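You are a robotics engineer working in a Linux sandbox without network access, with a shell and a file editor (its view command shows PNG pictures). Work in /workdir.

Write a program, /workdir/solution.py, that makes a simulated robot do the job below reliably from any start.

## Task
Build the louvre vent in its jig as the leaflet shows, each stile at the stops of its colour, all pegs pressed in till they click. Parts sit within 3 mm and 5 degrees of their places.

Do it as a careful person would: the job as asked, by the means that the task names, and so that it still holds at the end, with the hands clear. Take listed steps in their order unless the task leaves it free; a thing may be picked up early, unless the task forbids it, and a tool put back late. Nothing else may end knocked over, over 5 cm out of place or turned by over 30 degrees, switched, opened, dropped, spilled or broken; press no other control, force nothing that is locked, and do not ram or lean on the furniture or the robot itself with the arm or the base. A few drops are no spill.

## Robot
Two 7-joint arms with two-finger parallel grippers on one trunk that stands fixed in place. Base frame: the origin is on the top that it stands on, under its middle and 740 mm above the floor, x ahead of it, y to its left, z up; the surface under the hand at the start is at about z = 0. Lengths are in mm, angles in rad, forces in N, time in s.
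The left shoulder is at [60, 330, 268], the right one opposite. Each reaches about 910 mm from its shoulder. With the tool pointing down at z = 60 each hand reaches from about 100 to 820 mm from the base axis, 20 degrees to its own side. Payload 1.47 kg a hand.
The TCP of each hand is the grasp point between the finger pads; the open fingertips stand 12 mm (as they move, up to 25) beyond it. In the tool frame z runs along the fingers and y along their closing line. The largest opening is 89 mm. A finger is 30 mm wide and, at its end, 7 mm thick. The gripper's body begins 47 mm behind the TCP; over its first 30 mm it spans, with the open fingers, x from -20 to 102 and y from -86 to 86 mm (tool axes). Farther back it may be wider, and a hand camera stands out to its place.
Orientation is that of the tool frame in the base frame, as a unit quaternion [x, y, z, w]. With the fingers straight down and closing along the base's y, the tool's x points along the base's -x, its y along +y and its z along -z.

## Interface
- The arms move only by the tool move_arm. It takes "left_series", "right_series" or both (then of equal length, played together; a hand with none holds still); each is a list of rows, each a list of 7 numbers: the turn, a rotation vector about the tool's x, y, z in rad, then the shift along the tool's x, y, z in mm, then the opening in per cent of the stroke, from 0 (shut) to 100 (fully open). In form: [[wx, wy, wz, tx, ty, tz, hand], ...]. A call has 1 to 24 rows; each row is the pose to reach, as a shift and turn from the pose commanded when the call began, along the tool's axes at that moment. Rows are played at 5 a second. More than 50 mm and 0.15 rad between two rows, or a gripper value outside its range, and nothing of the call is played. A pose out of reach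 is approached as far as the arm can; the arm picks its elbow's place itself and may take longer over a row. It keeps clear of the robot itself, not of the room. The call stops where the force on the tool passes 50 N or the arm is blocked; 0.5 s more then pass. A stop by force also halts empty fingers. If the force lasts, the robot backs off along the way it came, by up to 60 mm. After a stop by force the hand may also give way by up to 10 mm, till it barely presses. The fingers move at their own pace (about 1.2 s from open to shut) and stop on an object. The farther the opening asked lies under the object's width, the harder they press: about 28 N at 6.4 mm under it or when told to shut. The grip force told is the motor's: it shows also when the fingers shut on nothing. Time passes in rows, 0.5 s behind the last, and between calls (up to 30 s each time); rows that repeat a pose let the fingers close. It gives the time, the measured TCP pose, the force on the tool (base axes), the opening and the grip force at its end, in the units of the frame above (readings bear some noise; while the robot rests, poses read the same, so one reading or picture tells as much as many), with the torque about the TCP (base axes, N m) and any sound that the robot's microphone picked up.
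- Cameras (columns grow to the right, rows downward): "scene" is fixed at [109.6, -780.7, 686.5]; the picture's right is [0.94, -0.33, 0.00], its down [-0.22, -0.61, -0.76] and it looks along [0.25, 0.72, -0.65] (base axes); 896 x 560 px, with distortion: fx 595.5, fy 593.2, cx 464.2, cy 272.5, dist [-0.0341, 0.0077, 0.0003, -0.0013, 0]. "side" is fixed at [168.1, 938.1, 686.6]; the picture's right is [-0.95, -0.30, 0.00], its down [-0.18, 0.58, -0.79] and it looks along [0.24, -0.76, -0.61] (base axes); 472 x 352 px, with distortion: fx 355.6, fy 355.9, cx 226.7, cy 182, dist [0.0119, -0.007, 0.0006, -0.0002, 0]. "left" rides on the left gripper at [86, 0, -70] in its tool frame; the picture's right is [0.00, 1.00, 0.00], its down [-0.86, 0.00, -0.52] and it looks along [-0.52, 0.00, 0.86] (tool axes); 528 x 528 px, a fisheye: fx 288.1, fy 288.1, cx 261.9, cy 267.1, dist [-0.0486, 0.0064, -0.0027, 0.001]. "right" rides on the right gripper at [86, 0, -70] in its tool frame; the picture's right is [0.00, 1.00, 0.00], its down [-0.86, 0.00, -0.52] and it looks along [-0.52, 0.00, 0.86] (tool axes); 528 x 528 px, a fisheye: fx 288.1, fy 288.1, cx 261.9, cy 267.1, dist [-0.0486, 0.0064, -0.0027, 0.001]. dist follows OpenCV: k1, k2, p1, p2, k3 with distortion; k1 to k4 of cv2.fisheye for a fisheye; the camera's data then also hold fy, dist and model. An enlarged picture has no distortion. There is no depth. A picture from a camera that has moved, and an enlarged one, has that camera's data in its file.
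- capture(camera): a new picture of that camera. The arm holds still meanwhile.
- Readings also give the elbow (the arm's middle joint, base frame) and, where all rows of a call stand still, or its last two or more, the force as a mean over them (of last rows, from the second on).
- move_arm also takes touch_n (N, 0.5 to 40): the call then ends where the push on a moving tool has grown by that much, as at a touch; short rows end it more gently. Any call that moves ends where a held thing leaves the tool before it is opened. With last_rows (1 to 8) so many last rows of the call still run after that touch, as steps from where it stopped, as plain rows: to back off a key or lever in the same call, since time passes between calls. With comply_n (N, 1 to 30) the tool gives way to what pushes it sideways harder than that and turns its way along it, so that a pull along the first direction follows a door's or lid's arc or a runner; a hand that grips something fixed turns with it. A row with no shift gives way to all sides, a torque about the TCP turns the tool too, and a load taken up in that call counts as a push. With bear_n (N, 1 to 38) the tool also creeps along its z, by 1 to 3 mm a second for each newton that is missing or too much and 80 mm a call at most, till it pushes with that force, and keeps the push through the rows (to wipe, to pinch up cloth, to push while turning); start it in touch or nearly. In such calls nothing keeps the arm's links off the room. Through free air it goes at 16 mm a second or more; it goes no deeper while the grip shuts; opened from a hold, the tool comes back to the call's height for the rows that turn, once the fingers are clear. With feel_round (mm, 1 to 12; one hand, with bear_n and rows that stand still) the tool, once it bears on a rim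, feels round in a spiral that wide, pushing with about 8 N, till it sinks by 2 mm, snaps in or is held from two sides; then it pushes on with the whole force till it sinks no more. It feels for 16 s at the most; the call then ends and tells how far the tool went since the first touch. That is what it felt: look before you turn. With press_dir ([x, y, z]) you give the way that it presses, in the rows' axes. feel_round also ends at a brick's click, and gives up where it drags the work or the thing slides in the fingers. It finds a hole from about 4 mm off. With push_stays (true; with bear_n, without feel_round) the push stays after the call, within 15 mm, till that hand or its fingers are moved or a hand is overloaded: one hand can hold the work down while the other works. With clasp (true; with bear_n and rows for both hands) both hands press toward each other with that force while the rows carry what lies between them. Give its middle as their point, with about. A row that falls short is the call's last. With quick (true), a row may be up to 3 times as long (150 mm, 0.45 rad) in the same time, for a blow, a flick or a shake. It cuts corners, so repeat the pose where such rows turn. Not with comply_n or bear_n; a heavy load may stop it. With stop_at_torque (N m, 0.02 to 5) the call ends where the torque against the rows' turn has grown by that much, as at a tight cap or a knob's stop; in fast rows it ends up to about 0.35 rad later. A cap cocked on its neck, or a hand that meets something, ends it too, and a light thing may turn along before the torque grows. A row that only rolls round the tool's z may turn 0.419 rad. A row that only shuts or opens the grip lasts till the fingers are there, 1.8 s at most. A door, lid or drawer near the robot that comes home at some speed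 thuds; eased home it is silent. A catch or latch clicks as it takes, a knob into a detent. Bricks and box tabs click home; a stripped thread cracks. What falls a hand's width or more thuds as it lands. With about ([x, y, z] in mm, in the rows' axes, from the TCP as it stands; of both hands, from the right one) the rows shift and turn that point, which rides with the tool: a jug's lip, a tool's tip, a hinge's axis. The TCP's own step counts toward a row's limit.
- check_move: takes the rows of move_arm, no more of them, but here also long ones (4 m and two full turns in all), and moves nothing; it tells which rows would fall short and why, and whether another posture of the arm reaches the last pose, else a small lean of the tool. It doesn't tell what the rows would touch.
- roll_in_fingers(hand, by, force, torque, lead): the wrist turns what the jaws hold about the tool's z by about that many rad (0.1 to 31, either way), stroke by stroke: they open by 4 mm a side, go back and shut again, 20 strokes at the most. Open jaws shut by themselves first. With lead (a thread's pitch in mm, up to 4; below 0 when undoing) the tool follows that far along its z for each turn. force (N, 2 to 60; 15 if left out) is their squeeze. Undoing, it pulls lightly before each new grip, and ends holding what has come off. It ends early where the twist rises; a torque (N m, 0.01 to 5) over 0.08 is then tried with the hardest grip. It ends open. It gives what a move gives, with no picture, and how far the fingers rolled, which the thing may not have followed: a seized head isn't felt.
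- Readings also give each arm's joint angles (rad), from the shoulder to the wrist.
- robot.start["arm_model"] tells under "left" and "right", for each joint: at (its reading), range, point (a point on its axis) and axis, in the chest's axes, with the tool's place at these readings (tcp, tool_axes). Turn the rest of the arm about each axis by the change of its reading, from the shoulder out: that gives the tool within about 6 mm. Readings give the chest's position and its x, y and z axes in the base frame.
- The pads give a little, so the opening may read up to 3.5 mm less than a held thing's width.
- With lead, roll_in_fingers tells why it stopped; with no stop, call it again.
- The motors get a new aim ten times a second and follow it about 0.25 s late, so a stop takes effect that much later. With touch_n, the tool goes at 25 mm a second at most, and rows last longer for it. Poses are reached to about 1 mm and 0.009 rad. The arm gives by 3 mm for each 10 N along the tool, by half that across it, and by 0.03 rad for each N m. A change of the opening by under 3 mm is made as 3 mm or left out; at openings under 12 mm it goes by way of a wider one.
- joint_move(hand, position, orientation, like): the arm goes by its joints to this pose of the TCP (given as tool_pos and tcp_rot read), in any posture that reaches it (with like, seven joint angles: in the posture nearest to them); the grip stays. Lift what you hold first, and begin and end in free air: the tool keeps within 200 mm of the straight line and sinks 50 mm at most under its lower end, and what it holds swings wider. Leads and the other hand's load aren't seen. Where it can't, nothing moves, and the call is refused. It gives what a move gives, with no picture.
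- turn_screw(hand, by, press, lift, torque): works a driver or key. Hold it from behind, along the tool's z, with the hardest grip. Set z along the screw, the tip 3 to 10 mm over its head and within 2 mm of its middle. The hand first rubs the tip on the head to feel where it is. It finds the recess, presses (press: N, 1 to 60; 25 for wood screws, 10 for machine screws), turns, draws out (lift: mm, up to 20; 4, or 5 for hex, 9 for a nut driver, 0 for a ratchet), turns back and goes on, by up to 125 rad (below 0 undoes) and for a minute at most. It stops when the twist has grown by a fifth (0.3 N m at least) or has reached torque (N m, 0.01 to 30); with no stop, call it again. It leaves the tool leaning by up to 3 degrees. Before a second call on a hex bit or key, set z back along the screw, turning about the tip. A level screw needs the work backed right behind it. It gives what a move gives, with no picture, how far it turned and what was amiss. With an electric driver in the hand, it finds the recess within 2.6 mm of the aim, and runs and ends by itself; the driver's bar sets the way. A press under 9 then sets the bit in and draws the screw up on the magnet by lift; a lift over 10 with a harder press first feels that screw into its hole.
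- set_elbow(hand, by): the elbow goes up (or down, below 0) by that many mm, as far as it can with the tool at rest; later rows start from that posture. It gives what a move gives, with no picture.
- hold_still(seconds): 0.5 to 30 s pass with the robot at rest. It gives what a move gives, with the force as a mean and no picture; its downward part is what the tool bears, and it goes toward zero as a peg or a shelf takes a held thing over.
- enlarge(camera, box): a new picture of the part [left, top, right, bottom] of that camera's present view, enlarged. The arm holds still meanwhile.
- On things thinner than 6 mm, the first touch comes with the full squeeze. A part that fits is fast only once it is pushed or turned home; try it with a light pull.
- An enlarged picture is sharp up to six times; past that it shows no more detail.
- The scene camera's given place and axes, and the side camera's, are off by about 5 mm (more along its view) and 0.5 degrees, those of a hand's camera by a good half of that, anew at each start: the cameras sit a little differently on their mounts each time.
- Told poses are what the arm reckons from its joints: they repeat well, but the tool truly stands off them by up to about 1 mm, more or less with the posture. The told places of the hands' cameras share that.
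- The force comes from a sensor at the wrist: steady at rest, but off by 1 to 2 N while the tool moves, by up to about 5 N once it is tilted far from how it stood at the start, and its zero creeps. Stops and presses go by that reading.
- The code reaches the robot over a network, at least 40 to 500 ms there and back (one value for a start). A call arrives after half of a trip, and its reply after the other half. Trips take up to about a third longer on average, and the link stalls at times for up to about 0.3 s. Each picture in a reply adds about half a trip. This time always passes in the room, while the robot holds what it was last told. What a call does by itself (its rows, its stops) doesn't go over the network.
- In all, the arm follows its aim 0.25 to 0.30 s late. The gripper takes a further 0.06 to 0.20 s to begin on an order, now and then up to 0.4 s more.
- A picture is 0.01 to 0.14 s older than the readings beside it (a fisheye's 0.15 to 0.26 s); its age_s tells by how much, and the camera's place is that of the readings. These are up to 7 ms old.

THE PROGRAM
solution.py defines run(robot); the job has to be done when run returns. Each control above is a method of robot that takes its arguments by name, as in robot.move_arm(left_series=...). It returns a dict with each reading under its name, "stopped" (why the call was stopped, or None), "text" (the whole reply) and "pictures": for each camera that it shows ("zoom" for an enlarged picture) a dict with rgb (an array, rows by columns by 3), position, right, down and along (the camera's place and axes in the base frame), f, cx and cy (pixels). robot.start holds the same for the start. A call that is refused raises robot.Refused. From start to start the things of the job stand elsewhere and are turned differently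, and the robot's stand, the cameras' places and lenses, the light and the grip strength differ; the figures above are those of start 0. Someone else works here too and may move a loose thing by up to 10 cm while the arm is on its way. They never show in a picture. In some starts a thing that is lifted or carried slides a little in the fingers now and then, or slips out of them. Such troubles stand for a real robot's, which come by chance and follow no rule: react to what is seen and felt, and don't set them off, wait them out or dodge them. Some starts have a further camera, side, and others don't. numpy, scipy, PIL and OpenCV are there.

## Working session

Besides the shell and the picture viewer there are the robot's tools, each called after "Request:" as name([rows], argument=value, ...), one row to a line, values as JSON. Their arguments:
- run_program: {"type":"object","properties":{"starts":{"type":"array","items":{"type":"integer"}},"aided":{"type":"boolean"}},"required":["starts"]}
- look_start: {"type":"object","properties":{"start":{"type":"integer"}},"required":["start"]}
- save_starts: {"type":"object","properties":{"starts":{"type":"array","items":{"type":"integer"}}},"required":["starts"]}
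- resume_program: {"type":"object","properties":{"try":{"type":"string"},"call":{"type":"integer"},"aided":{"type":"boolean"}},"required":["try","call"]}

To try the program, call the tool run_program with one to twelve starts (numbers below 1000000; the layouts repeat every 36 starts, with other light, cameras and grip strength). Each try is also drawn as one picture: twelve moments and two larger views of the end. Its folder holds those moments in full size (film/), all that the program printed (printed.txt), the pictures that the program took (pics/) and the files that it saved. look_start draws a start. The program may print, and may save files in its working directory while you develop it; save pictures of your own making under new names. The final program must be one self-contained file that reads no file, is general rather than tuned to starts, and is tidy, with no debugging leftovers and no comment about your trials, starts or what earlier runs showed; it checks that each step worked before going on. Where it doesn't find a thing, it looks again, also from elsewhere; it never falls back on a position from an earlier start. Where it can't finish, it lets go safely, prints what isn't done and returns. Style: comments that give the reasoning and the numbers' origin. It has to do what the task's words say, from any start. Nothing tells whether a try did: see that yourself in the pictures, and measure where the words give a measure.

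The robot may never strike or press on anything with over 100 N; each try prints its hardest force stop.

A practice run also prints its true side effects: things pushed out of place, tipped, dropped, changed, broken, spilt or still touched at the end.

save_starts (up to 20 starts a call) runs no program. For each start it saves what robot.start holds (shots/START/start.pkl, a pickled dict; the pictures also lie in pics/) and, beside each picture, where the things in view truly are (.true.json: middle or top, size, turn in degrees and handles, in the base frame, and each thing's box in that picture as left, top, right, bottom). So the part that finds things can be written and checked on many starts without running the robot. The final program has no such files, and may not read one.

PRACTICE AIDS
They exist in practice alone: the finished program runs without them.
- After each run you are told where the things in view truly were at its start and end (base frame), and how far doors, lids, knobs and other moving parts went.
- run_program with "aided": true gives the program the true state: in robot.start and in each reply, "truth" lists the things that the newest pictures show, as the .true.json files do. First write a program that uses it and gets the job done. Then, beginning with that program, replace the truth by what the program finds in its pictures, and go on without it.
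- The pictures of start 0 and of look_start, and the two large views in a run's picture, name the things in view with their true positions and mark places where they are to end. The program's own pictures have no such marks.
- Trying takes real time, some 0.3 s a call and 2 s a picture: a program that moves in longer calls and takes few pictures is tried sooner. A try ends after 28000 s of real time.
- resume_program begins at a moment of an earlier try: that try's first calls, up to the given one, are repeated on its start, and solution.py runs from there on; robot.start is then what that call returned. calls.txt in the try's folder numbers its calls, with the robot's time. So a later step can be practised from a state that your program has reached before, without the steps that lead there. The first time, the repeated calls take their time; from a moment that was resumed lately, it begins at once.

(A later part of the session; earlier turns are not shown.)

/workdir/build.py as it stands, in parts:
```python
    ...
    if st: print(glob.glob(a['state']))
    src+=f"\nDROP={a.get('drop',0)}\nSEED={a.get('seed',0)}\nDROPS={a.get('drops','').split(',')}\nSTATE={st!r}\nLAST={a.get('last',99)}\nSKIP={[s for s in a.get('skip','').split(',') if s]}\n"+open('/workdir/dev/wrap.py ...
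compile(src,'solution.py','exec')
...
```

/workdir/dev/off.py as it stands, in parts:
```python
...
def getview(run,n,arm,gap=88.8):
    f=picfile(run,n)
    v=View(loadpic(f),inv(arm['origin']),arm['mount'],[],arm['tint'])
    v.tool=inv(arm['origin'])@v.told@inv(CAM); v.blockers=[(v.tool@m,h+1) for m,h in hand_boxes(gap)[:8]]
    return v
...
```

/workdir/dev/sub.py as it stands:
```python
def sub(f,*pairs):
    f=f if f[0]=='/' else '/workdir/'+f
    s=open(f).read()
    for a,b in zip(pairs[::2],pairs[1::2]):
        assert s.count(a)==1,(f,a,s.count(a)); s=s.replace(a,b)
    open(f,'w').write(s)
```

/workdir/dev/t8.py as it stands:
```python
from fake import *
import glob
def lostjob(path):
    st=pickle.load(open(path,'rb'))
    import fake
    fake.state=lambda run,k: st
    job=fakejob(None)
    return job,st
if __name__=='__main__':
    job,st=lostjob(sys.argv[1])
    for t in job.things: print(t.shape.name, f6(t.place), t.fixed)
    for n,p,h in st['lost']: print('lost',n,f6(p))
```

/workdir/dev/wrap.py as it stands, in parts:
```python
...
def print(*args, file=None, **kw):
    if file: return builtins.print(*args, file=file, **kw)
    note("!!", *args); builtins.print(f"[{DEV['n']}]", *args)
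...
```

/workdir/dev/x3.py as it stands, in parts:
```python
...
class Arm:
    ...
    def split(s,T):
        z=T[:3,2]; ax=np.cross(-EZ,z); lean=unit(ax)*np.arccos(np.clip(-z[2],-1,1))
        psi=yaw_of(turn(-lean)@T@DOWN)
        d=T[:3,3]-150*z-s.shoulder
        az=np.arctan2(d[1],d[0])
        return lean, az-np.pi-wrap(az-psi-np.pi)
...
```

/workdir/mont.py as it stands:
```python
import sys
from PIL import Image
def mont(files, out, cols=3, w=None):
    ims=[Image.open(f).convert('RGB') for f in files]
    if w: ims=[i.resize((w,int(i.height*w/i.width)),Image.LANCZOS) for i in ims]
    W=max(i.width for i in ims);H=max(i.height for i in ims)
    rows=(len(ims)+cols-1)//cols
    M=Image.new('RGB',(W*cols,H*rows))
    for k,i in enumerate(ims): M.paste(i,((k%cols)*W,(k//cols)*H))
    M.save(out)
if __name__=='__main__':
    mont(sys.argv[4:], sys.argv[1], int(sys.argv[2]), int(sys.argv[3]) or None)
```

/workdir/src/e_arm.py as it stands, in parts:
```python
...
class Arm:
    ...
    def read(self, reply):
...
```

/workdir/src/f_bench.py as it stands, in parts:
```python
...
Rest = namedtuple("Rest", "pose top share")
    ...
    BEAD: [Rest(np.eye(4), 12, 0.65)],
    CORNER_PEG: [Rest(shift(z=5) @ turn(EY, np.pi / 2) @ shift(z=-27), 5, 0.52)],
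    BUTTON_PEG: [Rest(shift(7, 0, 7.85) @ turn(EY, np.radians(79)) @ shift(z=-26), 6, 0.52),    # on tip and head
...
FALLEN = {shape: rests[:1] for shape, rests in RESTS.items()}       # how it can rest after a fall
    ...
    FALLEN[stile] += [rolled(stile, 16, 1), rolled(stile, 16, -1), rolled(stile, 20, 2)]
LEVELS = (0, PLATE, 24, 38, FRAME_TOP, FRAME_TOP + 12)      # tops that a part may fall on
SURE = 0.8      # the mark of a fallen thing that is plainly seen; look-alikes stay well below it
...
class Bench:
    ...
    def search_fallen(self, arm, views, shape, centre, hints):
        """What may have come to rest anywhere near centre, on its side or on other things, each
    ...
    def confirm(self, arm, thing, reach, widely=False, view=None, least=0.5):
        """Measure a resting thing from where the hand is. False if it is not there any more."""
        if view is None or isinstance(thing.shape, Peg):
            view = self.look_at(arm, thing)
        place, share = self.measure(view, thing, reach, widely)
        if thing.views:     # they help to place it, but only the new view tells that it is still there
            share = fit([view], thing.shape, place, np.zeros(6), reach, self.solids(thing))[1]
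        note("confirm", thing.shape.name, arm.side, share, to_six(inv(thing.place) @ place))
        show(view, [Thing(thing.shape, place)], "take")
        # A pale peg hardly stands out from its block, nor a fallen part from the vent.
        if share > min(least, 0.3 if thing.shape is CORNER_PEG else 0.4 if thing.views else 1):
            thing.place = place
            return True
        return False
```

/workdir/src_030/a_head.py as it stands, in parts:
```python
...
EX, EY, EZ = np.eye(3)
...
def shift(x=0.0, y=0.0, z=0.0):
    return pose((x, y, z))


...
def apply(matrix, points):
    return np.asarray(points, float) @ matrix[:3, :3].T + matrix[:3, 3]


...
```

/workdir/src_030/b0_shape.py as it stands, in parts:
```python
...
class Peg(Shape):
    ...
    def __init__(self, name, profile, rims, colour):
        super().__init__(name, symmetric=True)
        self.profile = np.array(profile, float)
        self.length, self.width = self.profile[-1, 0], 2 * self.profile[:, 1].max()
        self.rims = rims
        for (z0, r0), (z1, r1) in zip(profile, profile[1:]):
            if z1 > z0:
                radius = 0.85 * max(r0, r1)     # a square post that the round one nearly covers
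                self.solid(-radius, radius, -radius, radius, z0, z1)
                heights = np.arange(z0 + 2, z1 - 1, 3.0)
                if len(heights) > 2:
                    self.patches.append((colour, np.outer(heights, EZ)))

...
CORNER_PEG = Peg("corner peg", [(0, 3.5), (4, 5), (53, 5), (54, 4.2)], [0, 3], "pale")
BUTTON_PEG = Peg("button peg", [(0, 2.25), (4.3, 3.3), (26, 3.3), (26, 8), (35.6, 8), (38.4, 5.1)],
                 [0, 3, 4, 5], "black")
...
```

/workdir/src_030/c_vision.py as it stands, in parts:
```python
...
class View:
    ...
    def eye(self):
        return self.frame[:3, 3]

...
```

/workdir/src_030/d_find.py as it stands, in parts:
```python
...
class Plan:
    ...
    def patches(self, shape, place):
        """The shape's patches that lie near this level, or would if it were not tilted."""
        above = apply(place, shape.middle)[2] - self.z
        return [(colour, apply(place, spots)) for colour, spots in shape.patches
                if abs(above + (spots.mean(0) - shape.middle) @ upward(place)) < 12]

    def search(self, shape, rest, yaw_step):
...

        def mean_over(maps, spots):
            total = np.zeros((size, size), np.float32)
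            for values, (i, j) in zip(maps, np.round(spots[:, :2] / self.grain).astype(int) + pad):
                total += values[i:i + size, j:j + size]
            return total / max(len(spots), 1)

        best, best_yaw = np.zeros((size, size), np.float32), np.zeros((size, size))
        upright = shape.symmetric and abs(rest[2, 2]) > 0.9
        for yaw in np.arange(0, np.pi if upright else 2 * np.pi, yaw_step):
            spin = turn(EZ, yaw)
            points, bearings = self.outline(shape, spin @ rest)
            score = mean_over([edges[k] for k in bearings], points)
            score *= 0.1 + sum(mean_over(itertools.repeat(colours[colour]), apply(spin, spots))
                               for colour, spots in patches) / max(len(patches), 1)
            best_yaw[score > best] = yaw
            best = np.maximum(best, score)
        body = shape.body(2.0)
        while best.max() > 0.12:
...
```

```bash
cd /workdir; cat src/c_vision.py
```

```text
# ---------------------------------------------------------------------------------------------
# Measuring: a shape's edges are drawn into a picture and pulled onto the edges seen there
# ---------------------------------------------------------------------------------------------

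class View:
    """A picture from a hand camera, with the camera's pose put right by its calibration."""

    def __init__(self, picture, world, mount, blockers, tint):
        self.rgb = np.asarray(picture["rgb"], np.float32)
        # Edges are sought in a log-like scale, so that they count alike in light and in shade.
        self.log = np.log(self.rgb + 25)
        axes = np.array([picture["right"], picture["down"], picture["along"]], float).T
        left, _, right = np.linalg.svd(axes)
        self.told = pose(picture["position"], left @ right)
        self.frame = world @ self.told @ mount
        self.focal = np.array([picture["f"], picture.get("fy") or picture["f"]], float)
        self.centre = np.array([picture["cx"], picture["cy"]], float)
        self.fisheye = picture["dist"] if picture.get("model") == "fisheye" else None
        self.blockers, self.tint = list(blockers), tint

    @property
    def eye(self):
        return self.frame[:3, 3]

    def bend(self, angle):
        return angle * np.polyval([*self.fisheye[::-1], 1], angle ** 2)

    def project(self, local):
        """Pixels of points given in the camera's own frame."""
        if self.fisheye is None:
            plane = local[..., :2] / np.maximum(local[..., 2:], 1e-3)
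        else:
            off = np.maximum(np.hypot(local[..., 0], local[..., 1]), 1e-9)
            angle = np.minimum(np.arctan2(off, local[..., 2]), 1.5)
            plane = local[..., :2] * (self.bend(angle) / off)[..., None]
        return plane * self.focal + self.centre

    def pixels(self, points):
        return self.project(apply(inv(self.frame), points))

    def inside(self, pixels, margin=3):
        height, width = self.rgb.shape[:2]
        within = ((pixels >= margin) & (pixels < (width - margin, height - margin))).all(-1)
        if self.fisheye is not None:
            within &= np.linalg.norm((pixels - self.centre) / self.focal, axis=-1) < FISHEYE_RIM
        return within

    def sees(self, points):
        """Which points lie in the picture and are not behind the robot's own hand."""
        return self.inside(self.pixels(points)) & ~hidden(points, self.eye, self.blockers)

    def brightness(self, points):
        return self.sample(self.rgb, self.pixels(points)).mean(-1)

    def sample(self, image, pixels):
        grid = pixels.reshape(len(pixels), -1, 2).astype(np.float32)
        values = cv2.remap(image, grid, None, cv2.INTER_LINEAR, borderMode=cv2.BORDER_REPLICATE)
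        return values.reshape(*pixels.shape[:-1], -1)


def hidden(points, eye, boxes):
    """Which points have one of the boxes (pose, half sizes) between them and the eye."""
    behind = np.zeros(points.shape[:-1], bool)
    for box, half in boxes:
        start, end = apply(inv(box), points), apply(inv(box), eye)
        way = end - start
        way[np.abs(way) < 1e-9] = 1e-9
        low, high = (-half - start) / way, (half - start) / way
        enter, leave = np.minimum(low, high).max(-1), np.maximum(low, high).min(-1)
        behind |= (enter < leave) & (leave > 0) & (enter < 1)
    return behind


def edge_candidates(view, pixels, tangents, reach):
    """For each pixel, the three strongest edges across its tangent: offsets and strengths."""
    normals = tangents[:, ::-1] * (1, -1)
    across = np.arange(-np.ceil(reach) - 3, np.ceil(reach) + 3.1, 0.5)
    grid = (pixels[:, None, None] + across[None, :, None, None] * normals[:, None, None]
            + np.arange(-2, 2.1)[None, None, :, None] * tangents[:, None, None])
    profile = view.sample(view.log, grid).mean(2)
    slope = np.linalg.norm(ndimage.gaussian_filter1d(profile, 1.6, axis=1, order=1), axis=2) * 2
    before, here, after = slope[:, 4:-6], slope[:, 5:-5], slope[:, 6:-4]
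    peaks = np.where((here >= before) & (here > after), here, 0)
    offsets = across[5:-5] + 0.25 * (before - after) / np.minimum(before - 2 * here + after, -1e-9)
    best = np.argsort(-peaks, axis=1)[:, :3]
    peaks = np.take_along_axis(peaks, best, 1)
    offsets = np.where(peaks > 0, np.take_along_axis(offsets, best, 1), 0)
    # Wood grain and noise stay under 0.02 a pixel; true edges mostly reach 0.06 and more.
    return normals, offsets, peaks ** 2 / (peaks ** 2 + 0.04 ** 2)


def drawn_edges(view, shape, place, others):
    """The shape's edge points that the view shows: the points, their pixels and tangents."""
    points, tangents = shape.edges(apply(inv(place), view.eye))
    world = apply(place, points)
    pixels = view.pixels(world)
    along = view.pixels(apply(place, points + 0.1 * tangents)) - pixels
    scale = view.focal[0] / np.linalg.norm(world - view.eye, axis=1)
    keep = (view.sees(world) & ~hidden(world, view.eye, others)
            & (np.linalg.norm(along, axis=1) > 0.03 * scale))
    return points[keep], pixels[keep], unit(along[keep]), scale[keep], np.abs(tangents[keep] @ shape.axis) > 0.9


def edge_marks(view, pixels, tangents, width):
    """How well an edge shows within about width pixels of each pixel, 0 to 1."""
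    if not len(pixels):
        return np.zeros(0)
    _, offsets, strengths = edge_candidates(view, pixels, tangents, 2.5 * width.max())
    return (strengths * np.exp(-0.5 * (offsets / width[:, None]) ** 2)).max(1)


def share_of(marks, lengthwise):
    """A bar that has slid along itself still has its long edges, so its cross edges count as much."""
    groups = [group for group in (marks[lengthwise], marks[~lengthwise]) if len(group) > 5]
    return np.mean([group.mean() for group in groups]) if groups else 0.0


def overshoot(view, shape, place, others):
    """1 where a face that should be plain is cut by a step: the thing ends short of its drawing."""
    pairs = apply(place, shape.plain)
    shown = (view.sees(pairs) & ~hidden(pairs, view.eye, [*others, *shape.solids(place, -0.25)])).all(1)
    if not shown.any():
        return 0.0
    ends = view.sample(view.log, view.pixels(pairs[shown])).mean(-1)
    return np.clip((np.abs(ends[:, 0] - ends[:, 1]).max() - 0.2) / 0.2, 0, 1)


def fit(views, shape, guess, spread, reach=3.0, others=()):
    """Pose of a shape, and the share of its visible edges that were found (0 to 1).

    spread is how far the pose may be off the guess (three turns and three shifts in the shape's
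    axes), reach how far from the drawn edges to look (mm). The pull narrows round by round, so
    that a strong edge nearby draws the shape in at first, but does not bias the result.
    """
    spread = np.maximum(np.asarray(spread, float), 1e-6)
    steps = np.array([1e-4] * 3 + [1e-2] * 3)
    six = np.zeros(6)
    for narrow in (1.0, 0.5, 0.2, 0.0):
        found, lengthwise = [], []
        for view in views:
            points, pixels, tangents, scale, along = drawn_edges(view, shape, guess @ from_six(six), others)
            if len(points):
                lengthwise.append(along)
                width = np.maximum(0.6 * reach * narrow * scale, 0.9)
                normals, offsets, strengths = edge_candidates(view, pixels, tangents, 2.5 * width.max())
                levels = (pixels * normals).sum(1)[:, None] + offsets
                found.append((view, points, normals, levels, strengths, width[:, None]))
        if sum(len(entry[1]) for entry in found) < 12:
            return guess, 0.0
        for _ in range(5):
            matrix, vector, marks = np.diag(spread ** -2.0), -six / spread ** 2, []
            places = [guess @ from_six(six + step) for step in (0 * six, *np.diag(steps))]
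            for view, points, normals, levels, strengths, width in found:
                back = inv(view.frame)
                drawn = np.array([(view.project(apply(back @ place, points)) * normals).sum(1)
                                  for place in places])
                slopes = (drawn[1:] - drawn[0]).T / steps
                misses = levels - drawn[0][:, None]
                pulls = strengths * np.exp(-0.5 * (misses / width) ** 2)
                miss = np.take_along_axis(misses, pulls.argmax(1)[:, None], 1)[:, 0]
                weight = pulls.max(1) / width[:, 0] ** 2
                matrix += slopes.T @ (slopes * weight[:, None])
                vector += slopes.T @ (miss * weight)
                marks.append(pulls.max(1))
            six = six + np.linalg.solve(matrix, vector)
    place, share = guess @ from_six(six), share_of(np.concatenate(marks), np.concatenate(lengthwise))
    return place, share * (1 - 0.4 * np.mean([overshoot(view, shape, place, others) for view in views]))


def best_fit(views, shape, guesses, spread, reach, others=(), enough=0.8):
    """The best fit from several guesses. The earlier ones are likelier, so a later one has to be
    clearly better, and is not even tried once a fit is good enough."""
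    best = None
    for guess in guesses:
        result = fit(views, shape, guess, spread, reach, others)
        if best is None or result[1] > best[1] + 0.03:
            best = result
        if best[1] > enough:
            break
    return best
```

```bash
cd /workdir; python3 - <<'EOF'
import sys; sys.path.insert(0,'/workdir/dev')
from sub import sub
sub('src/b0_shape.py','''        self.rims = rims
''','''        self.rims, self.colour = rims, colour
''')
sub('src/d_find.py','''        above = apply(place, shape.middle)[2] - self.z
''','''        if isinstance(shape, Peg) and place[2, 2] > 0.9:
            return [(shape.colour, apply(place, [shape.length * EZ]))]
        above = apply(place, shape.middle)[2] - self.z
''',
'''        upright = shape.symmetric and abs(rest[2, 2]) > 0.9
        for yaw in np.arange(0, np.pi if upright else 2 * np.pi, yaw_step):
''','''        upright = shape.symmetric and abs(rest[2, 2]) > 0.9
        for yaw in np.arange(0, 2 * np.pi if not upright else yaw_step if isinstance(shape, Peg) else np.pi, yaw_step):
''')
sub('src/f_bench.py','''shift(z=-27), 5, 0.52)]''','''shift(z=-27), 5, 0.68)]''',
'''LEVELS = (0,''','''for peg in (CORNER_PEG, BUTTON_PEG):        # one that slips out upright may land on its flat tip
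    FALLEN[peg].append(Rest(np.eye(4), peg.length, 0.58))
LEVELS = (0,''',
'''0.3 if thing.shape is CORNER_PEG else 0.4''','''0.3 if thing.shape is CORNER_PEG and thing.standing else 0.4''')
EOF
cat > dev/u4.py <<'EOF'
from t8 import *
import time
job,st=lostjob(glob.glob('/workdir/runs/030_start40/lost13*')[0])
arms={a['side']:a for a in st['arms']}
lost=st['lost'][0]; print(f6(lost[1]))
for n in (469,479,490,502):
    v=getview('030_start40',n,arms['left']); job.look_at=lambda arm,thing:v; t=time.time()
    print(n,[(round(m,2),f6(x.place)) for m,x in job.search_fallen(None,[v],CORNER_PEG,lost[1][:3,3],lost[2])],time.time()-t)
EOF
cd dev; python3 u4.py | grep -v "^fallen"; cd ..; awk -F'[][]' '$2>=900 && $2<=1030' runs/030_start39/notes.txt | cut -c1-150 | grep -v "cand\|close\|fallen" | tail -62;  grep -F '!!' runs/030_start39/notes.txt | cut -c1-120
```

```text
<[ 0.1  0.1 36. ] [-140.9 -104.8   69.6]>
469 [] 8.550463199615479
479 [(np.float64(0.82), '<[ 3.  -0.   0.1] [-138.2  -71.1   -0.3]>'), (np.float64(0.5), '<[ 8.4 74.2 -4.2] [-50.5 -42.8  54.8]>')] 8.904493808746338
490 [(np.float64(0.78), '<[ 1.8 -1.  -0. ] [-138.4  -74.5    3.1]>'), (np.float64(0.45), '<[ 4.2 84.4 -7. ] [-71.2  49.   55. ]>'), (np.float64(0.56), '<[-71.   72.8  65.9] [-123.    -2.    20.4]>')] 8.994237661361694
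502 [(np.float64(0.65), '<[-135.8    1.7  116.6] [ 57.2 -36.5  49. ]>'), (np.float64(0.54), '<[-130.7    1.5  122.6] [ 25.7 -35.7  44.4]>'), (np.float64(0.51), '<[-2.2  1.   0. ] [-112.4 -110.7   47.1]>')] 8.062301874160767
[900] take <[138.2  -0.2 115.2] [-20.9   0.   11.8]> (np.float64(6.6), np.float64(16.6), 2)
[903] confirm button peg left 0.75 <[-0.9  0.  -0. ] [ 0.6  0.4 -1.4]>
[905] confirm button peg left 0.65 <[0.  0.1 0. ] [ 0.4  0.1 -0.3]>
[915] take <[  0.2 145.8  -0.1] [-19.9   0.   45.1]> (np.float64(16.0), np.float64(26.0), np.float64(1.5063628662144484))
[919] confirm button peg left 0.72 <[ 0.1  1.3 -0.1] [ 0.5 -1.4  1.5]>
[921] confirm button peg left 0.64 <[-0.   0.4 -0. ] [-0.9  0.5  0.3]>
[931] held 0.69 <[-1.9 -0.3 -0. ] [ 0.9 -0.   1. ]>
[931] sight 0.43 <[-0.3 -0.1 -0.3] [-0.2  2.   1.1]>
[931] holder 0.56 <[ 0.  -0.1 -0.7] [-0.1  0.6 -0. ]>
[933] in 14.58 <[-0.2  0.3 -0.3] [-0.4 -0.6 -1.7]> [ 1.1 -0.4  0.5]
[934] felt <[-0.2 -0.9 -2.3] [ 0.2 -0.5 -5.9]> [ 1.1 -0.9  6.9]
[935] felt <[-0.8  0.4 -1.1] [ -3.1   2.8 -27.5]> [ 0.9 -0.3  0.1]
[939] ===== 25 button peg 3176s
[941] take <[ -0.3 148.6   0.1] [-18.1  -0.1  46.6]> (np.float64(16.0), np.float64(26.0), 0.0)
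[946] confirm button peg left 0.69 <[-0.5 -0.3 -0. ] [0.6 1.2 1.1]>
[946]       true-est take [0.7 0.2 0.1]
[948] confirm button peg left 0.70 <[0.1 0.7 0. ] [-0.4  0.3  0.6]>
[948]       true-est take [ 0.9 -0.4 -0.1]
[955] held 0.78 <[-0.3  0.1 -0. ] [-0.6  0.5  0.5]>
[955] sight 0.66 <[ 0.4  0.1 -0. ] [ 0.4  1.5 -0.6]>
[955] holder 0.82 <[ 0.  -0.1  0.1] [-0.1  0.3 -0.1]>
[955]       true-est held [ 0.3  0.2 -0.3]
[957] in 16.26 <[ 0.2 -0.1  0.1] [ -0.3  -0.2 -11.5]> [0.6 1.2 0.3]
[958] felt <[-0.7  0.1 -1.2] [ -1.8   2.4 -16.4]> [2.9 1.3 7.4]
[962]       true-est freed [1.5 0.9 3.5]
[962] ===== 26 button peg 3413s
[964] take <[-0.2 83.5  0.2] [-21.7  -0.1  28. ]> (np.float64(16.0), np.float64(26.0), 1.2)
[969] confirm button peg left 0.64 <[ 0.1 -1.2  0. ] [-0.2  0.6 -0.8]>
[969]       true-est take [-0.3  0.5 -2.2]
[971] confirm button peg left 0.71 <[ 0.  -0.1  0. ] [1.1 0.  0. ]>
[971]       true-est take [-0.3  0.7 -1.2]
[981] take <[ -0.3 145.8   0.1] [-19.9  -0.1  45.1]> (np.float64(16.0), np.float64(26.0), np.float64(1.4998903521089946))
[987] confirm button peg left 0.70 <[ -0.1 -10.5   0.5] [ 6.1  1.9 -1.4]>
[989] confirm button peg left 0.68 <[0.1 0.8 0. ] [-1.3 -0.2  0. ]>
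[1003] held 0.81 <[-0.   4.2  0. ] [-2.1 -0.  -0.1]>
[1003] sight 0.89 <[-0.4  0.1  0.4] [ 0.7  0.8 -0.1]>
[1003] holder 0.88 <[-0.  -0.   0.1] [-0.1  0.  -0. ]>
[1005] in 14.70 <[-0.1 -0.1 -0.1] [  0.2  -0.2 -12.3]> [0.8 1.3 0.5]
[1006] felt <[-0.9 -0.5  0.7] [ -1.1  -0.6 -15.5]> [5.  1.8 6.2]
[1010] ===== 27 button peg 3674s
[1015] touch <[ 0.1  0.2 -0.2] [ 0.2 -0.5  2.3]> [ 0.4 -0.3 -0.3]
[1016] !! button peg: the button peg is not in its hole
[311] !! slat 4: the slat is not fully in its grooves
[397] !! slat 5: the slat is not fully in its grooves
[442] !! slat 5: the slat had to be turned over
[486] !! slat 5: the slat is not fully in its grooves
[519] !! slat 5: the slat had to be turned over
[558] !! slat 5: the slat is not fully in its grooves
[591] !! slat 5: the slat had to be turned over
[893] !! button peg: the button peg did not come between the fingers
[1016] !! button peg: the button peg is not in its hole
[1275] !! button peg: the button peg is not where it was seen
[1538] !! button peg: the button peg is not where it was seen
[1600] !! button peg: the button peg is not where it was seen
[1761] !! button peg: the button peg had to be drawn into the open
[1995] !! button peg: no hand can bring the button peg to its place
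[1995] !! button peg: no hand can bring the button peg to its place
[2001] !! button peg: no hand can bring the button peg to its place
[2001] !! Traceback (most recent call last): /   File "solution.py", line 2335, in run /     (job.attempt(name, step) if
[2001] !! end 27 button peg 5558s cpu 1316s
```

```bash
cd /workdir/runs/030_start39; awk '$1>=930 && $1<=939' log.txt | cut -c1-420; python3 ../../mont.py /tmp/m.png 3 450 o0931_held.jpg o0939_freed.jpg o0955_held.jpg o0962_freed.jpg o1003_held.jpg o1010_freed.jpg; for n in 930 939 1016; do grep "^$n " truth.txt | cut -c1-900; done
```

```text
930 move_arm left {'left_series': 6} 2.8s 1550.4 [244.  -40.4 117.4] [ 1.  -0.1 -0.3] 16.0 [0.28 0.31 0.63 2.09 0.31 1.19 0.75] None
931 enlarge None {'camera': 'left', 'box': [195, 259, 331, 395]} 0.8s
932 move_arm left {'left_series': 1} 1.6s 1551.8 [244.6 -36.6 113.8] [ 1.1 -0.2 -0.3] 16.0 [0.27 0.29 0.64 2.13 0.33 1.16 0.69] None
933 move_arm left {'left_series': 7, 'touch_n': 6} 4.2s 1553.3 [244.5 -36.2 109.2] [ 1.1 -0.4  0.5] 16.0 [0.27 0.3  0.63 2.13 0.32 1.15 0.69] stopped in row 4 (left hand): the force on the tool changed by as much as was asked; the commanded pose now lies on the row's line, as far along as the tool got {'stopped in row 4 (left hand)': "the force on the tool changed by as much as was asked; the commanded pose now lies 
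934 move_arm left {'left_series': 3, 'bear_n': 8, 'feel_round': 3, 'press_dir': [0.5550358965331644, -0.03681530949870983, 0.8310113035008251]} 108.4s 1570.5 [244.9 -37.1 104.6] [ 1.1 -0.9  6.9] 15.6 [0.28 0.34 0.62 2.11 0.3  1.17 0.67] None {'left_mean force': [0.87, 0.22, 7.73], 'right_mean force': [-0.32, 0.29, 0.59], 'the left tool went since the first touch': [-0.1, -0.6, -4.6]}
935 move_arm left {'left_series': 3, 'bear_n': 8, 'feel_round': 3, 'press_dir': [0.5721876674750581, -0.03780036640120164, 0.8192511248020274]} 72.1s 1581.5 [247.2 -40.7  83.5] [ 0.9 -0.3  0.1] 15.6 [0.31 0.38 0.6  2.12 0.28 1.1  0.7 ] stopped in row 3 (left hand): it sank and bears again, or is held from two sides; the commanded pose is now the measured one {'left_mean force': [1.16, 0.09, 6.56], 'right_mean force':
936 move_arm left {'left_series': 1} 1.3s 1582.3 [247.4 -40.6  83.8] [ 0.8 -0.4 -0.1] 15.6 [0.31 0.38 0.6  2.12 0.28 1.1  0.69] None
937 move_arm left {'left_series': 1} 2.8s 1583.5 [247.4 -40.7  83.8] [ 0.9 -0.4  0. ] 23.2 [0.31 0.38 0.6  2.12 0.28 1.1  0.69] None {'left_mean force': [0.87, -0.36, -0.01], 'right_mean force': [-0.32, 0.35, 0.57]}
938 move_arm left {'left_series': 3} 1.8s 1584.8 [261.3 -40.7 104.8] [ 1.  -0.5 -0.3] 23.2 [0.3  0.35 0.6  2.07 0.28 1.17 0.69] None
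939 enlarge None {'camera': 'left', 'box': [203, 236, 326, 359]} 0.8s
930 [('red-marked stile', [224.0, 16.0, 32.0]), ('lapped rail', [316.0, -102.0, 32.0]), ('cover bead', [223.0, 17.0, 58.0]), ('blue-marked stile', [406.0, 15.0, 32.0]), ('lapped rail', [316.0, 132.0, 32.0]), ('cover bead', [407.0, 15.0, 58.0]), ('louvre slat', [315.0, -57.0, 33.0]), ('louvre slat', [316.0, -21.0, 33.0]), ('louvre slat', [315.0, 15.0, 33.0]), ('louvre slat', [316.0, 51.0, 33.0]), ('louvre slat', [316.0, 87.0, 33.0]), ('corner peg', [224.0, -102.0, 43.0]), ('button peg', [596.0, 294.0, 6.0]), ('corner peg', [406.0, -102.0, 43.0]), ('button peg', [543.0, 301.0, 6.0]), ('corner peg', [406.0, 132.0, 43.0])]
939 [('red-marked stile', [224.0, 15.0, 32.0]), ('lapped rail', [315.0, -102.0, 32.0]), ('cover bead', [116.0, 45.0, 14.0]), ('blue-marked stile', [406.0, 15.0, 32.0]), ('lapped rail', [315.0, 132.0, 32.0]), ('cover bead', [407.0, 15.0, 58.0]), ('louvre slat', [315.0, -57.0, 33.0]), ('louvre slat', [315.0, -21.0, 33.0]), ('louvre slat', [315.0, 15.0, 33.0]), ('louvre slat', [315.0, 51.0, 33.0]), ('louvre slat', [315.0, 87.0, 33.0]), ('corner peg', [224.0, -102.0, 43.0]), ('button peg', [596.0, 294.0, 6.0]), ('corner peg', [406.0, -102.0, 43.0]), ('button peg', [543.0, 301.0, 6.0]), ('corner peg', [406.0, 132.0, 43.0])]
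```

View /tmp/m.png

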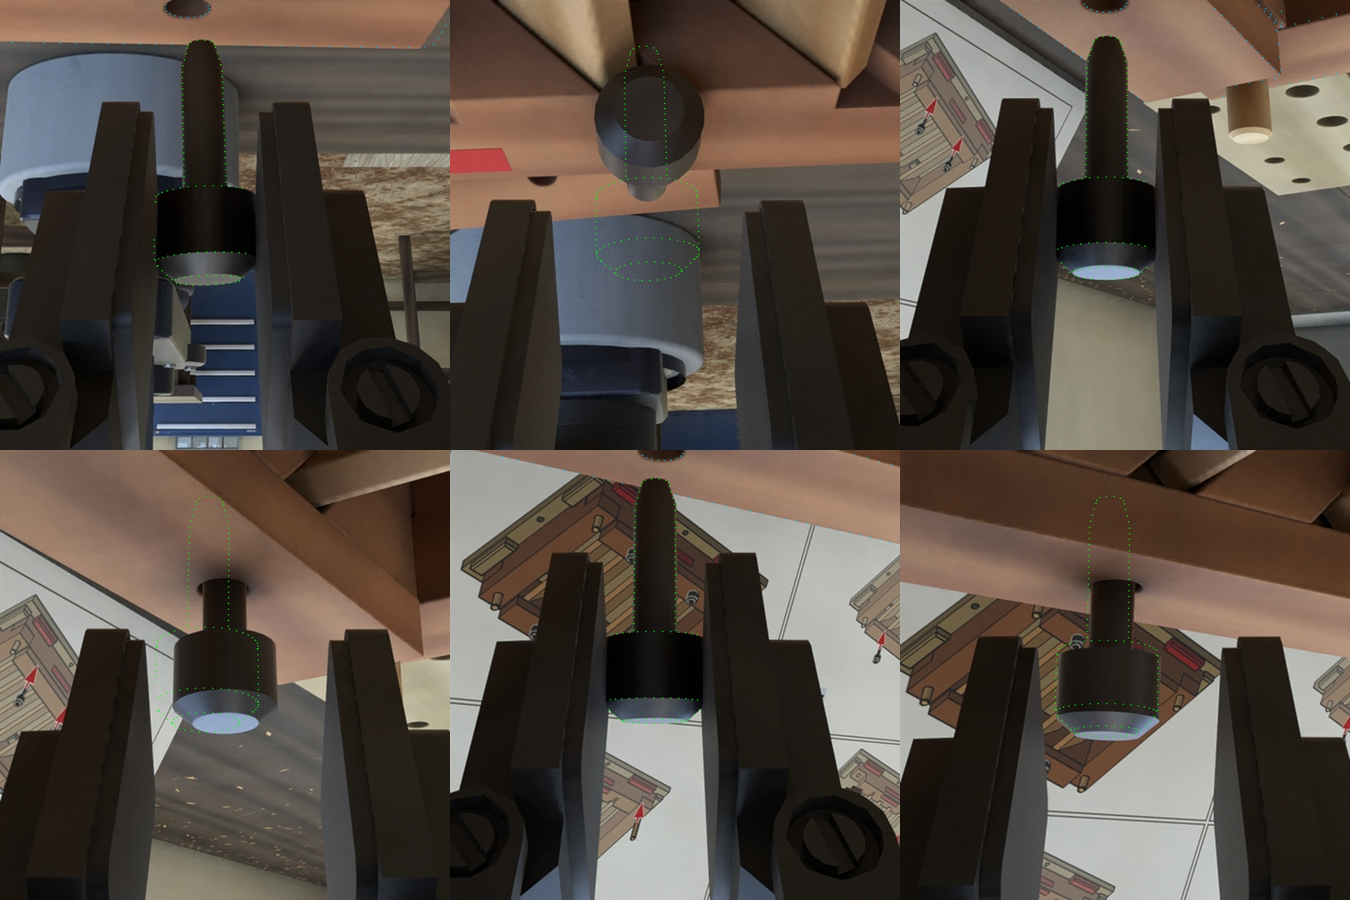

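```bash
cd /workdir; cat > dev/p1.py <<'EOF'
import sys,glob,re,numpy as np
def nums(t): return [float(x) for x in re.findall(r'-?\d+\.?\d*(?:e-?\d+)?',t.replace('float64',''))]
rows=[]
for d in sorted(sum((glob.glob(f'/workdir/runs/{p}') for p in sys.argv[1:]),[])):
    cur=None
    try: L=open(d+'/notes.txt').read().split('\n')
    except: continue
    for l in L:
        if ']' not in l: continue
        n=l[1:l.index(']')]; l=l[l.index(']')+1:].strip()
        if l.startswith('====='): step=l
        if l.startswith('take'): g=nums(l)
        if l.startswith('held'): h=nums(l); te=None
        if l.startswith('sight'): s=nums(l)
        if l.startswith('holder'): ho=nums(l)
        if l.startswith('true-est held'): te=nums(l)
        if l.startswith('in ') and 'peg' in step:
            v=nums(l); cur=dict(d=d.split('/')[-1],n=n,kind=step.split()[2],free=v[0],z=v[6],s=s,ho=ho,h=h,te=te,felt=[],lean=180-np.linalg.norm(g[:3]) if abs(g[2])<5 else -1); rows.append(cur)
        if l.startswith('felt') and cur: cur['felt'].append(nums(l)[3:6])
for kind in ('button','corner'):
    R=[r for r in rows if r['kind']==kind]; z=np.array([r['z'] for r in R])
    print(kind,len(R),np.histogram(-z,[-5,4,9,13.3,20,27,60])[0])
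    for r in R:
        if -r['z']<9 or len(r['felt'])>1: print('  ',r['d'],r['n'],'free',r['free'],'z',r['z'],'sight',r['s'][0],r['s'][4:],'holder',r['ho'][0],r['ho'][4:6],'held',r['h'][0],r['h'][1:3],r['h'][4:],r['te'],r['felt'])
R=[r for r in rows if r['kind']=='button']
print(np.percentile([r['s'][0] for r in R],[5,25,50,75]),np.percentile([r['ho'][0] for r in R],[5,25,50,75]))
print('felt lateral',np.percentile([np.hypot(*r['felt'][-1][:2]) for r in R if r['felt']],[25,50,75,90,100]))
EOF
python3 dev/p1.py '02[3-9]*' '030*'; grep -n "PEG_DEPTH\|PEG_THROUGH\|BUTTON_Y" src/b0_shape.py; grep -n "def make_bead" -A22 src/b0_shape.py
```

```text
button 32 [ 2  0 12 18  0  0]
   030_start39 933 free 14.58 z -1.7 sight 0.43 [-0.2, 2.0, 1.1] holder 0.56 [-0.1, 0.6] held 0.69 [-1.9, -0.3] [0.9, -0.0, 1.0] None [[0.2, -0.5, -5.9], [-3.1, 2.8, -27.5]]
   030_start40 1493 free 16.11 z -0.4 sight 0.67 [1.3, -0.4, 1.2] holder 0.79 [-0.0, -0.3] held 0.72 [-1.0, 0.1] [-0.4, -0.9, -0.3] None [[2.9, 1.5, -4.6], [4.6, 2.8, -16.2]]
corner 61 [ 1  0  0  0 31 29]
   030_start47 607 free 46.27 z -2.9 sight 0.56 [-0.6, -0.3, 0.1] holder 0.76 [-1.1, 0.6] held 0.84 [0.1, -0.3] [0.4, 3.3, -2.7] [1.7, -1.5, 3.7] [[-0.2, 1.0, -27.7]]
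[0.491  0.605  0.67   0.7725] [0.486  0.6975 0.795  0.82  ]
felt lateral [1.50305952 3.38679623 4.28325336 4.86593773 5.38516481]
160:BUTTON_Y = 54.0                 # the button pegs' holes, along a stile
202:        stile.hole(BUTTON_Y * a, 0, 40, 3.55)
241:        bead.hole(BUTTON_Y * a, 0, 12, 3.8)
312:PEG_THROUGH = {CORNER_PEG: 20.0, BUTTON_PEG: 12.0}     # how deep a peg is in when it meets the stile,
313:PEG_DEPTH = {CORNER_PEG: 36.0, BUTTON_PEG: 26.0}       # and once it has clicked; the last 11 mm are tight
236:def make_bead():
237-    bead = Shape("cover bead", symmetric=True)
238-    bead.cuboid(-100, 100, -16, 16, 0, 12)
239-    bead.patch("brown", -40, 40, -9, 9, 12)
240-    for a in (-1, 1):
241-        bead.hole(BUTTON_Y * a, 0, 12, 3.8)
242-        bead.patch("brown", 66 * a, 94 * a, -9, 9, 12)
243-    return bead
244-
245-
246-class Slat(Shape):
247-    """x along it, y through it, z across its width, from its middle. Its edges are rounded."""
248-
249-    HALF, ROUNDING = np.array([82.0, 4, 22]), 1.0
250-
251-    def __init__(self):
252-        super().__init__("slat", symmetric=True)
253-        self.cuboid(-82, 82, -4, 4, -22, 22)
254-        for x in (-82, 82):     # seen edge-on, only its ends tell where it is along and across
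255-            self.line((x, -2.5, 22), (x, 2.5, 22), 0.25)
256-        for x in (-52, 0, 52):
257-            self.patch("pale", x - 24, x + 24, 0, 0, 22)
258-        self.flanks("pale", 74, 4, -15, 9)
```

```bash
cd /workdir; grep -F "did not click" runs/02[3-9]*/notes.txt runs/030*/notes.txt | cut -c1-120; grep -h "felt" -B1 runs/030*/notes.txt | grep -v "^--" | cut -c1-90 | head -60; awk -F'[][]' '$2>=600' runs/030_start47/notes.txt | grep "=====\| in \|felt\|touch\|press\|eased\|!!" | cut -c1-120 | tail -42
```

```text
runs/030_start47/notes.txt:[898] !! button peg: the button peg did not click
[708] in 14.31 <[ 0.1 -0.2 -0.1] [ -0.    0.3 -12.2]> [-0.2  1.   0.2]
[709] felt <[ 1.5 -0.1 -1.1] [ -0.3  -0.3 -15. ]> [-0.2  1.  -0.4]
[879] in 14.66 <[-0.  -0.  -0.1] [ -0.1  -0.  -11.8]> [ 1.7  1.  -0.1]
[880] felt <[ 1.8 -1.4 -1.5] [  2.3  -4.1 -15.4]> [-0.2  1.   0.3]
[933] in 14.58 <[-0.2  0.3 -0.3] [-0.4 -0.6 -1.7]> [ 1.1 -0.4  0.5]
[934] felt <[-0.2 -0.9 -2.3] [ 0.2 -0.5 -5.9]> [ 1.1 -0.9  6.9]
[935] felt <[-0.8  0.4 -1.1] [ -3.1   2.8 -27.5]> [ 0.9 -0.3  0.1]
[957] in 16.26 <[ 0.2 -0.1  0.1] [ -0.3  -0.2 -11.5]> [0.6 1.2 0.3]
[958] felt <[-0.7  0.1 -1.2] [ -1.8   2.4 -16.4]> [2.9 1.3 7.4]
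[1005] in 14.70 <[-0.1 -0.1 -0.1] [  0.2  -0.2 -12.3]> [0.8 1.3 0.5]
[1006] felt <[-0.9 -0.5  0.7] [ -1.1  -0.6 -15.5]> [5.  1.8 6.2]
[1493] in 16.11 <[ 0.  -0.3 -0.2] [-0.2  0.2 -0.4]> [-2.1  0.  -0.4]
[1494] felt <[ 0.2 -0.   0.1] [ 2.9  1.5 -4.6]> [-1.4  0.2  5.6]
[1495] felt <[-0.1 -0.5  0.4] [  4.6   2.8 -16.2]> [-2.4  0.1 -0.6]
[763] in 15.40 <[ 0.   0.3 -0.1] [ -1.   -0.2 -11.9]> [ 1.1 -1.9  0.8]
[764] felt <[-0.8 -0.3  0.5] [ -3.1   2.6 -16.2]> [ 5.2 -4.4  6.3]
[854] in 17.36 <[-0.3  0.1 -0.1] [  0.2   0.2 -12.7]> [-0.6 -1.   0.7]
[855] felt <[-1.  -0.  -2.6] [  4.9   0.6 -19.1]> [-0.1 -1.1  0.8]
[700] in 14.57 <[-0.1  0.  -0.4] [  0.9   0.1 -11.8]> [ 0.7  0.3 -0.2]
[701] felt <[ 0.2 -0.2 -2.1] [  0.4  -1.5 -15.6]> [ 1.8 -2.7  6.3]
[630] in 16.87 <[ 0.  -0.4 -0. ] [  0.8   0.5 -12.8]> [ 1.   1.3 -0.4]
[631] felt <[ 1.1  0.6 -0.5] [ -0.9  -2.2 -19.4]> [0.5 0.7 0.2]
[677] in 16.95 <[ 0.2 -0.  -0.2] [  0.2   0.2 -11.3]> [ 0.1  0.3 -0.1]
[678] felt <[ 0.2 -0.7  3.6] [ -4.3  -0.4 -16.7]> [-0.1  0.8  0.9]
[728] in 17.42 <[-0.  -0.1  0.2] [  0.2  -0.  -12.4]> [0.2 1.4 0.2]
[729] felt <[-0.5 -0.6  0.2] [ -0.4   0.2 -17.7]> [-0.7  4.8  5.9]
[607] in 46.27 <[-0.2 -0.1  0.1] [ 0.5 -1.2 -2.9]> [0.3 0.2 0.4]
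[608] felt <[ 0.3 -0.2 -0.4] [ -0.2   1.  -27.7]> [-0.7  0.4  1.5]
[765] in 16.86 <[ 0.1 -0.2  0.2] [ -0.1   0.4 -11.8]> [ 0.2 -0.1 -0.1]
[766] felt <[ 1.6  0.4 -0.9] [  2.   -3.2 -15.4]> [2.2 0.  0.8]
[852] in 16.09 <[ 0.  -0.1 -0.3] [  0.4   0.1 -12.1]> [ 0.3 -0.2  1.4]
[853] felt <[ 0.4  0.5 -1.7] [  1.4  -0.5 -16.5]> [ 3.  -8.  10.5]
[661] ===== 18 corner peg 2377s
[667] touch <[ 0.1 -0.1 -0.1] [  0.7  -0.5 -12.8]> [-0.2  0.   0.8]
[668] press <[-0.5  0.3 -0.1] [ 2.5  0.8 -1.3]> [ 0.1  0.8 15.5] 1
[669] ===== 19 corner peg 2400s
[675] touch <[ 0.5  0.2 -0.1] [ -0.4   0.4 -11.5]> [0.3 0.  1.1]
[676] press <[ 0.1  0.7 -0.2] [ 0.5 -0.5 -0.5]> [ 2.7 -0.4 23. ] 1
[677] ===== 20 corner peg 2423s
[683] touch <[-0.1 -0.1 -0. ] [ 0.4  0.7 -8.5]> [0.  0.4 0.1]
[684] press <[-0.1  0.3 -0.2] [0.6 2.6 0.7]> [-1.1 -0.9 20.9] 1
[685] ===== 21 cover bead 2443s
[703] in <[ 0.1  0.3 -0.4] [ 0.1  1.1 -0.1]> [0.5 0.2 2.9]
[708] ===== 22 cover bead 2472s
[729] in <[-0.   0.  -0.1] [ 0.2  0.7 -0.9]> [-0.3  0.4  1.3]
[734] ===== 23 button peg 2507s
[765] in 16.86 <[ 0.1 -0.2  0.2] [ -0.1   0.4 -11.8]> [ 0.2 -0.1 -0.1]
[766] felt <[ 1.6  0.4 -0.9] [  2.   -3.2 -15.4]> [2.2 0.  0.8]
[770] ===== 24 button peg 2652s
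[787] in 14.23 <[ 0.  -0.1  0. ] [  0.3  -0.  -13.7]> [-0.6  0.1  4.2]
[791] ===== 25 button peg 2707s
[818] in 14.63 <[-0.  -0.1  0. ] [  0.1   0.1 -15. ]> [-1.2  0.   3.8]
[822] ===== 26 button peg 2773s
[852] in 16.09 <[ 0.  -0.1 -0.3] [  0.4   0.1 -12.1]> [ 0.3 -0.2  1.4]
[853] felt <[ 0.4  0.5 -1.7] [  1.4  -0.5 -16.5]> [ 3.  -8.  10.5]
[857] ===== 27 button peg 3006s
[863] touch <[ 0.  -0.2 -0.3] [ -0.6  -1.2 -11.2]> [0.3 0.2 0.2]
[864] press <[ 0.   0.  -0.3] [ 2.5 -0.4 -0.1]> [ 0.8 -1.4 21.5] 1
[865] ===== 28 button peg 3031s
[873] touch <[ 0.1 -0.1 -0.1] [ -0.6   0.  -10.5]> [ 0.2 -0.2  0.5]
[874] press <[ 0.2  0.5 -0.1] [-1.4 -0.8 -0.7]> [ 1.   0.5 20.9] 1
[875] ===== 29 button peg 3057s
[881] touch <[-0.2  0.1  0. ] [ -1.9  -0.2 -12.2]> [0.4 0.3 0.3]
[882] press <[-0.1  0.4 -0.1] [-3.7 -0.6 -1.1]> [ 0.7  1.3 20.4] 1
[883] ===== 30 button peg 3085s
[895] touch <[0.2 0.  0.2] [ -2.5   0.4 -14.3]> [ 0.7 -0.1  1.8]
[896] press <[-0.   0.   0.3] [ -3.9   0.6 -13.7]> [ 3.4  0.2 21. ] 0
[897] press <[-0.1  0.4  0.2] [ -7.    2.1 -13. ]> [ 4.   3.7 37.9] 0
[898] !! button peg: the button peg did not click
[908] eased <[-1.1 -0.2  0.4] [-0.4 -3.1  8.4]> [ 2.4 -0.8  0.8] 0
[916] touch <[ 0.1 -0.2 -0.1] [-0.7  0.7 -5.5]> [ 0.5 -0.1  0.8]
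[917] press <[-0.3  1.5  0.1] [-0.1  1.3 -0.4]> [ 1.3  1.3 21.3] 1
[918] ===== ALL DONE
[926] !! end 30 button peg 3243s cpu 543s
```

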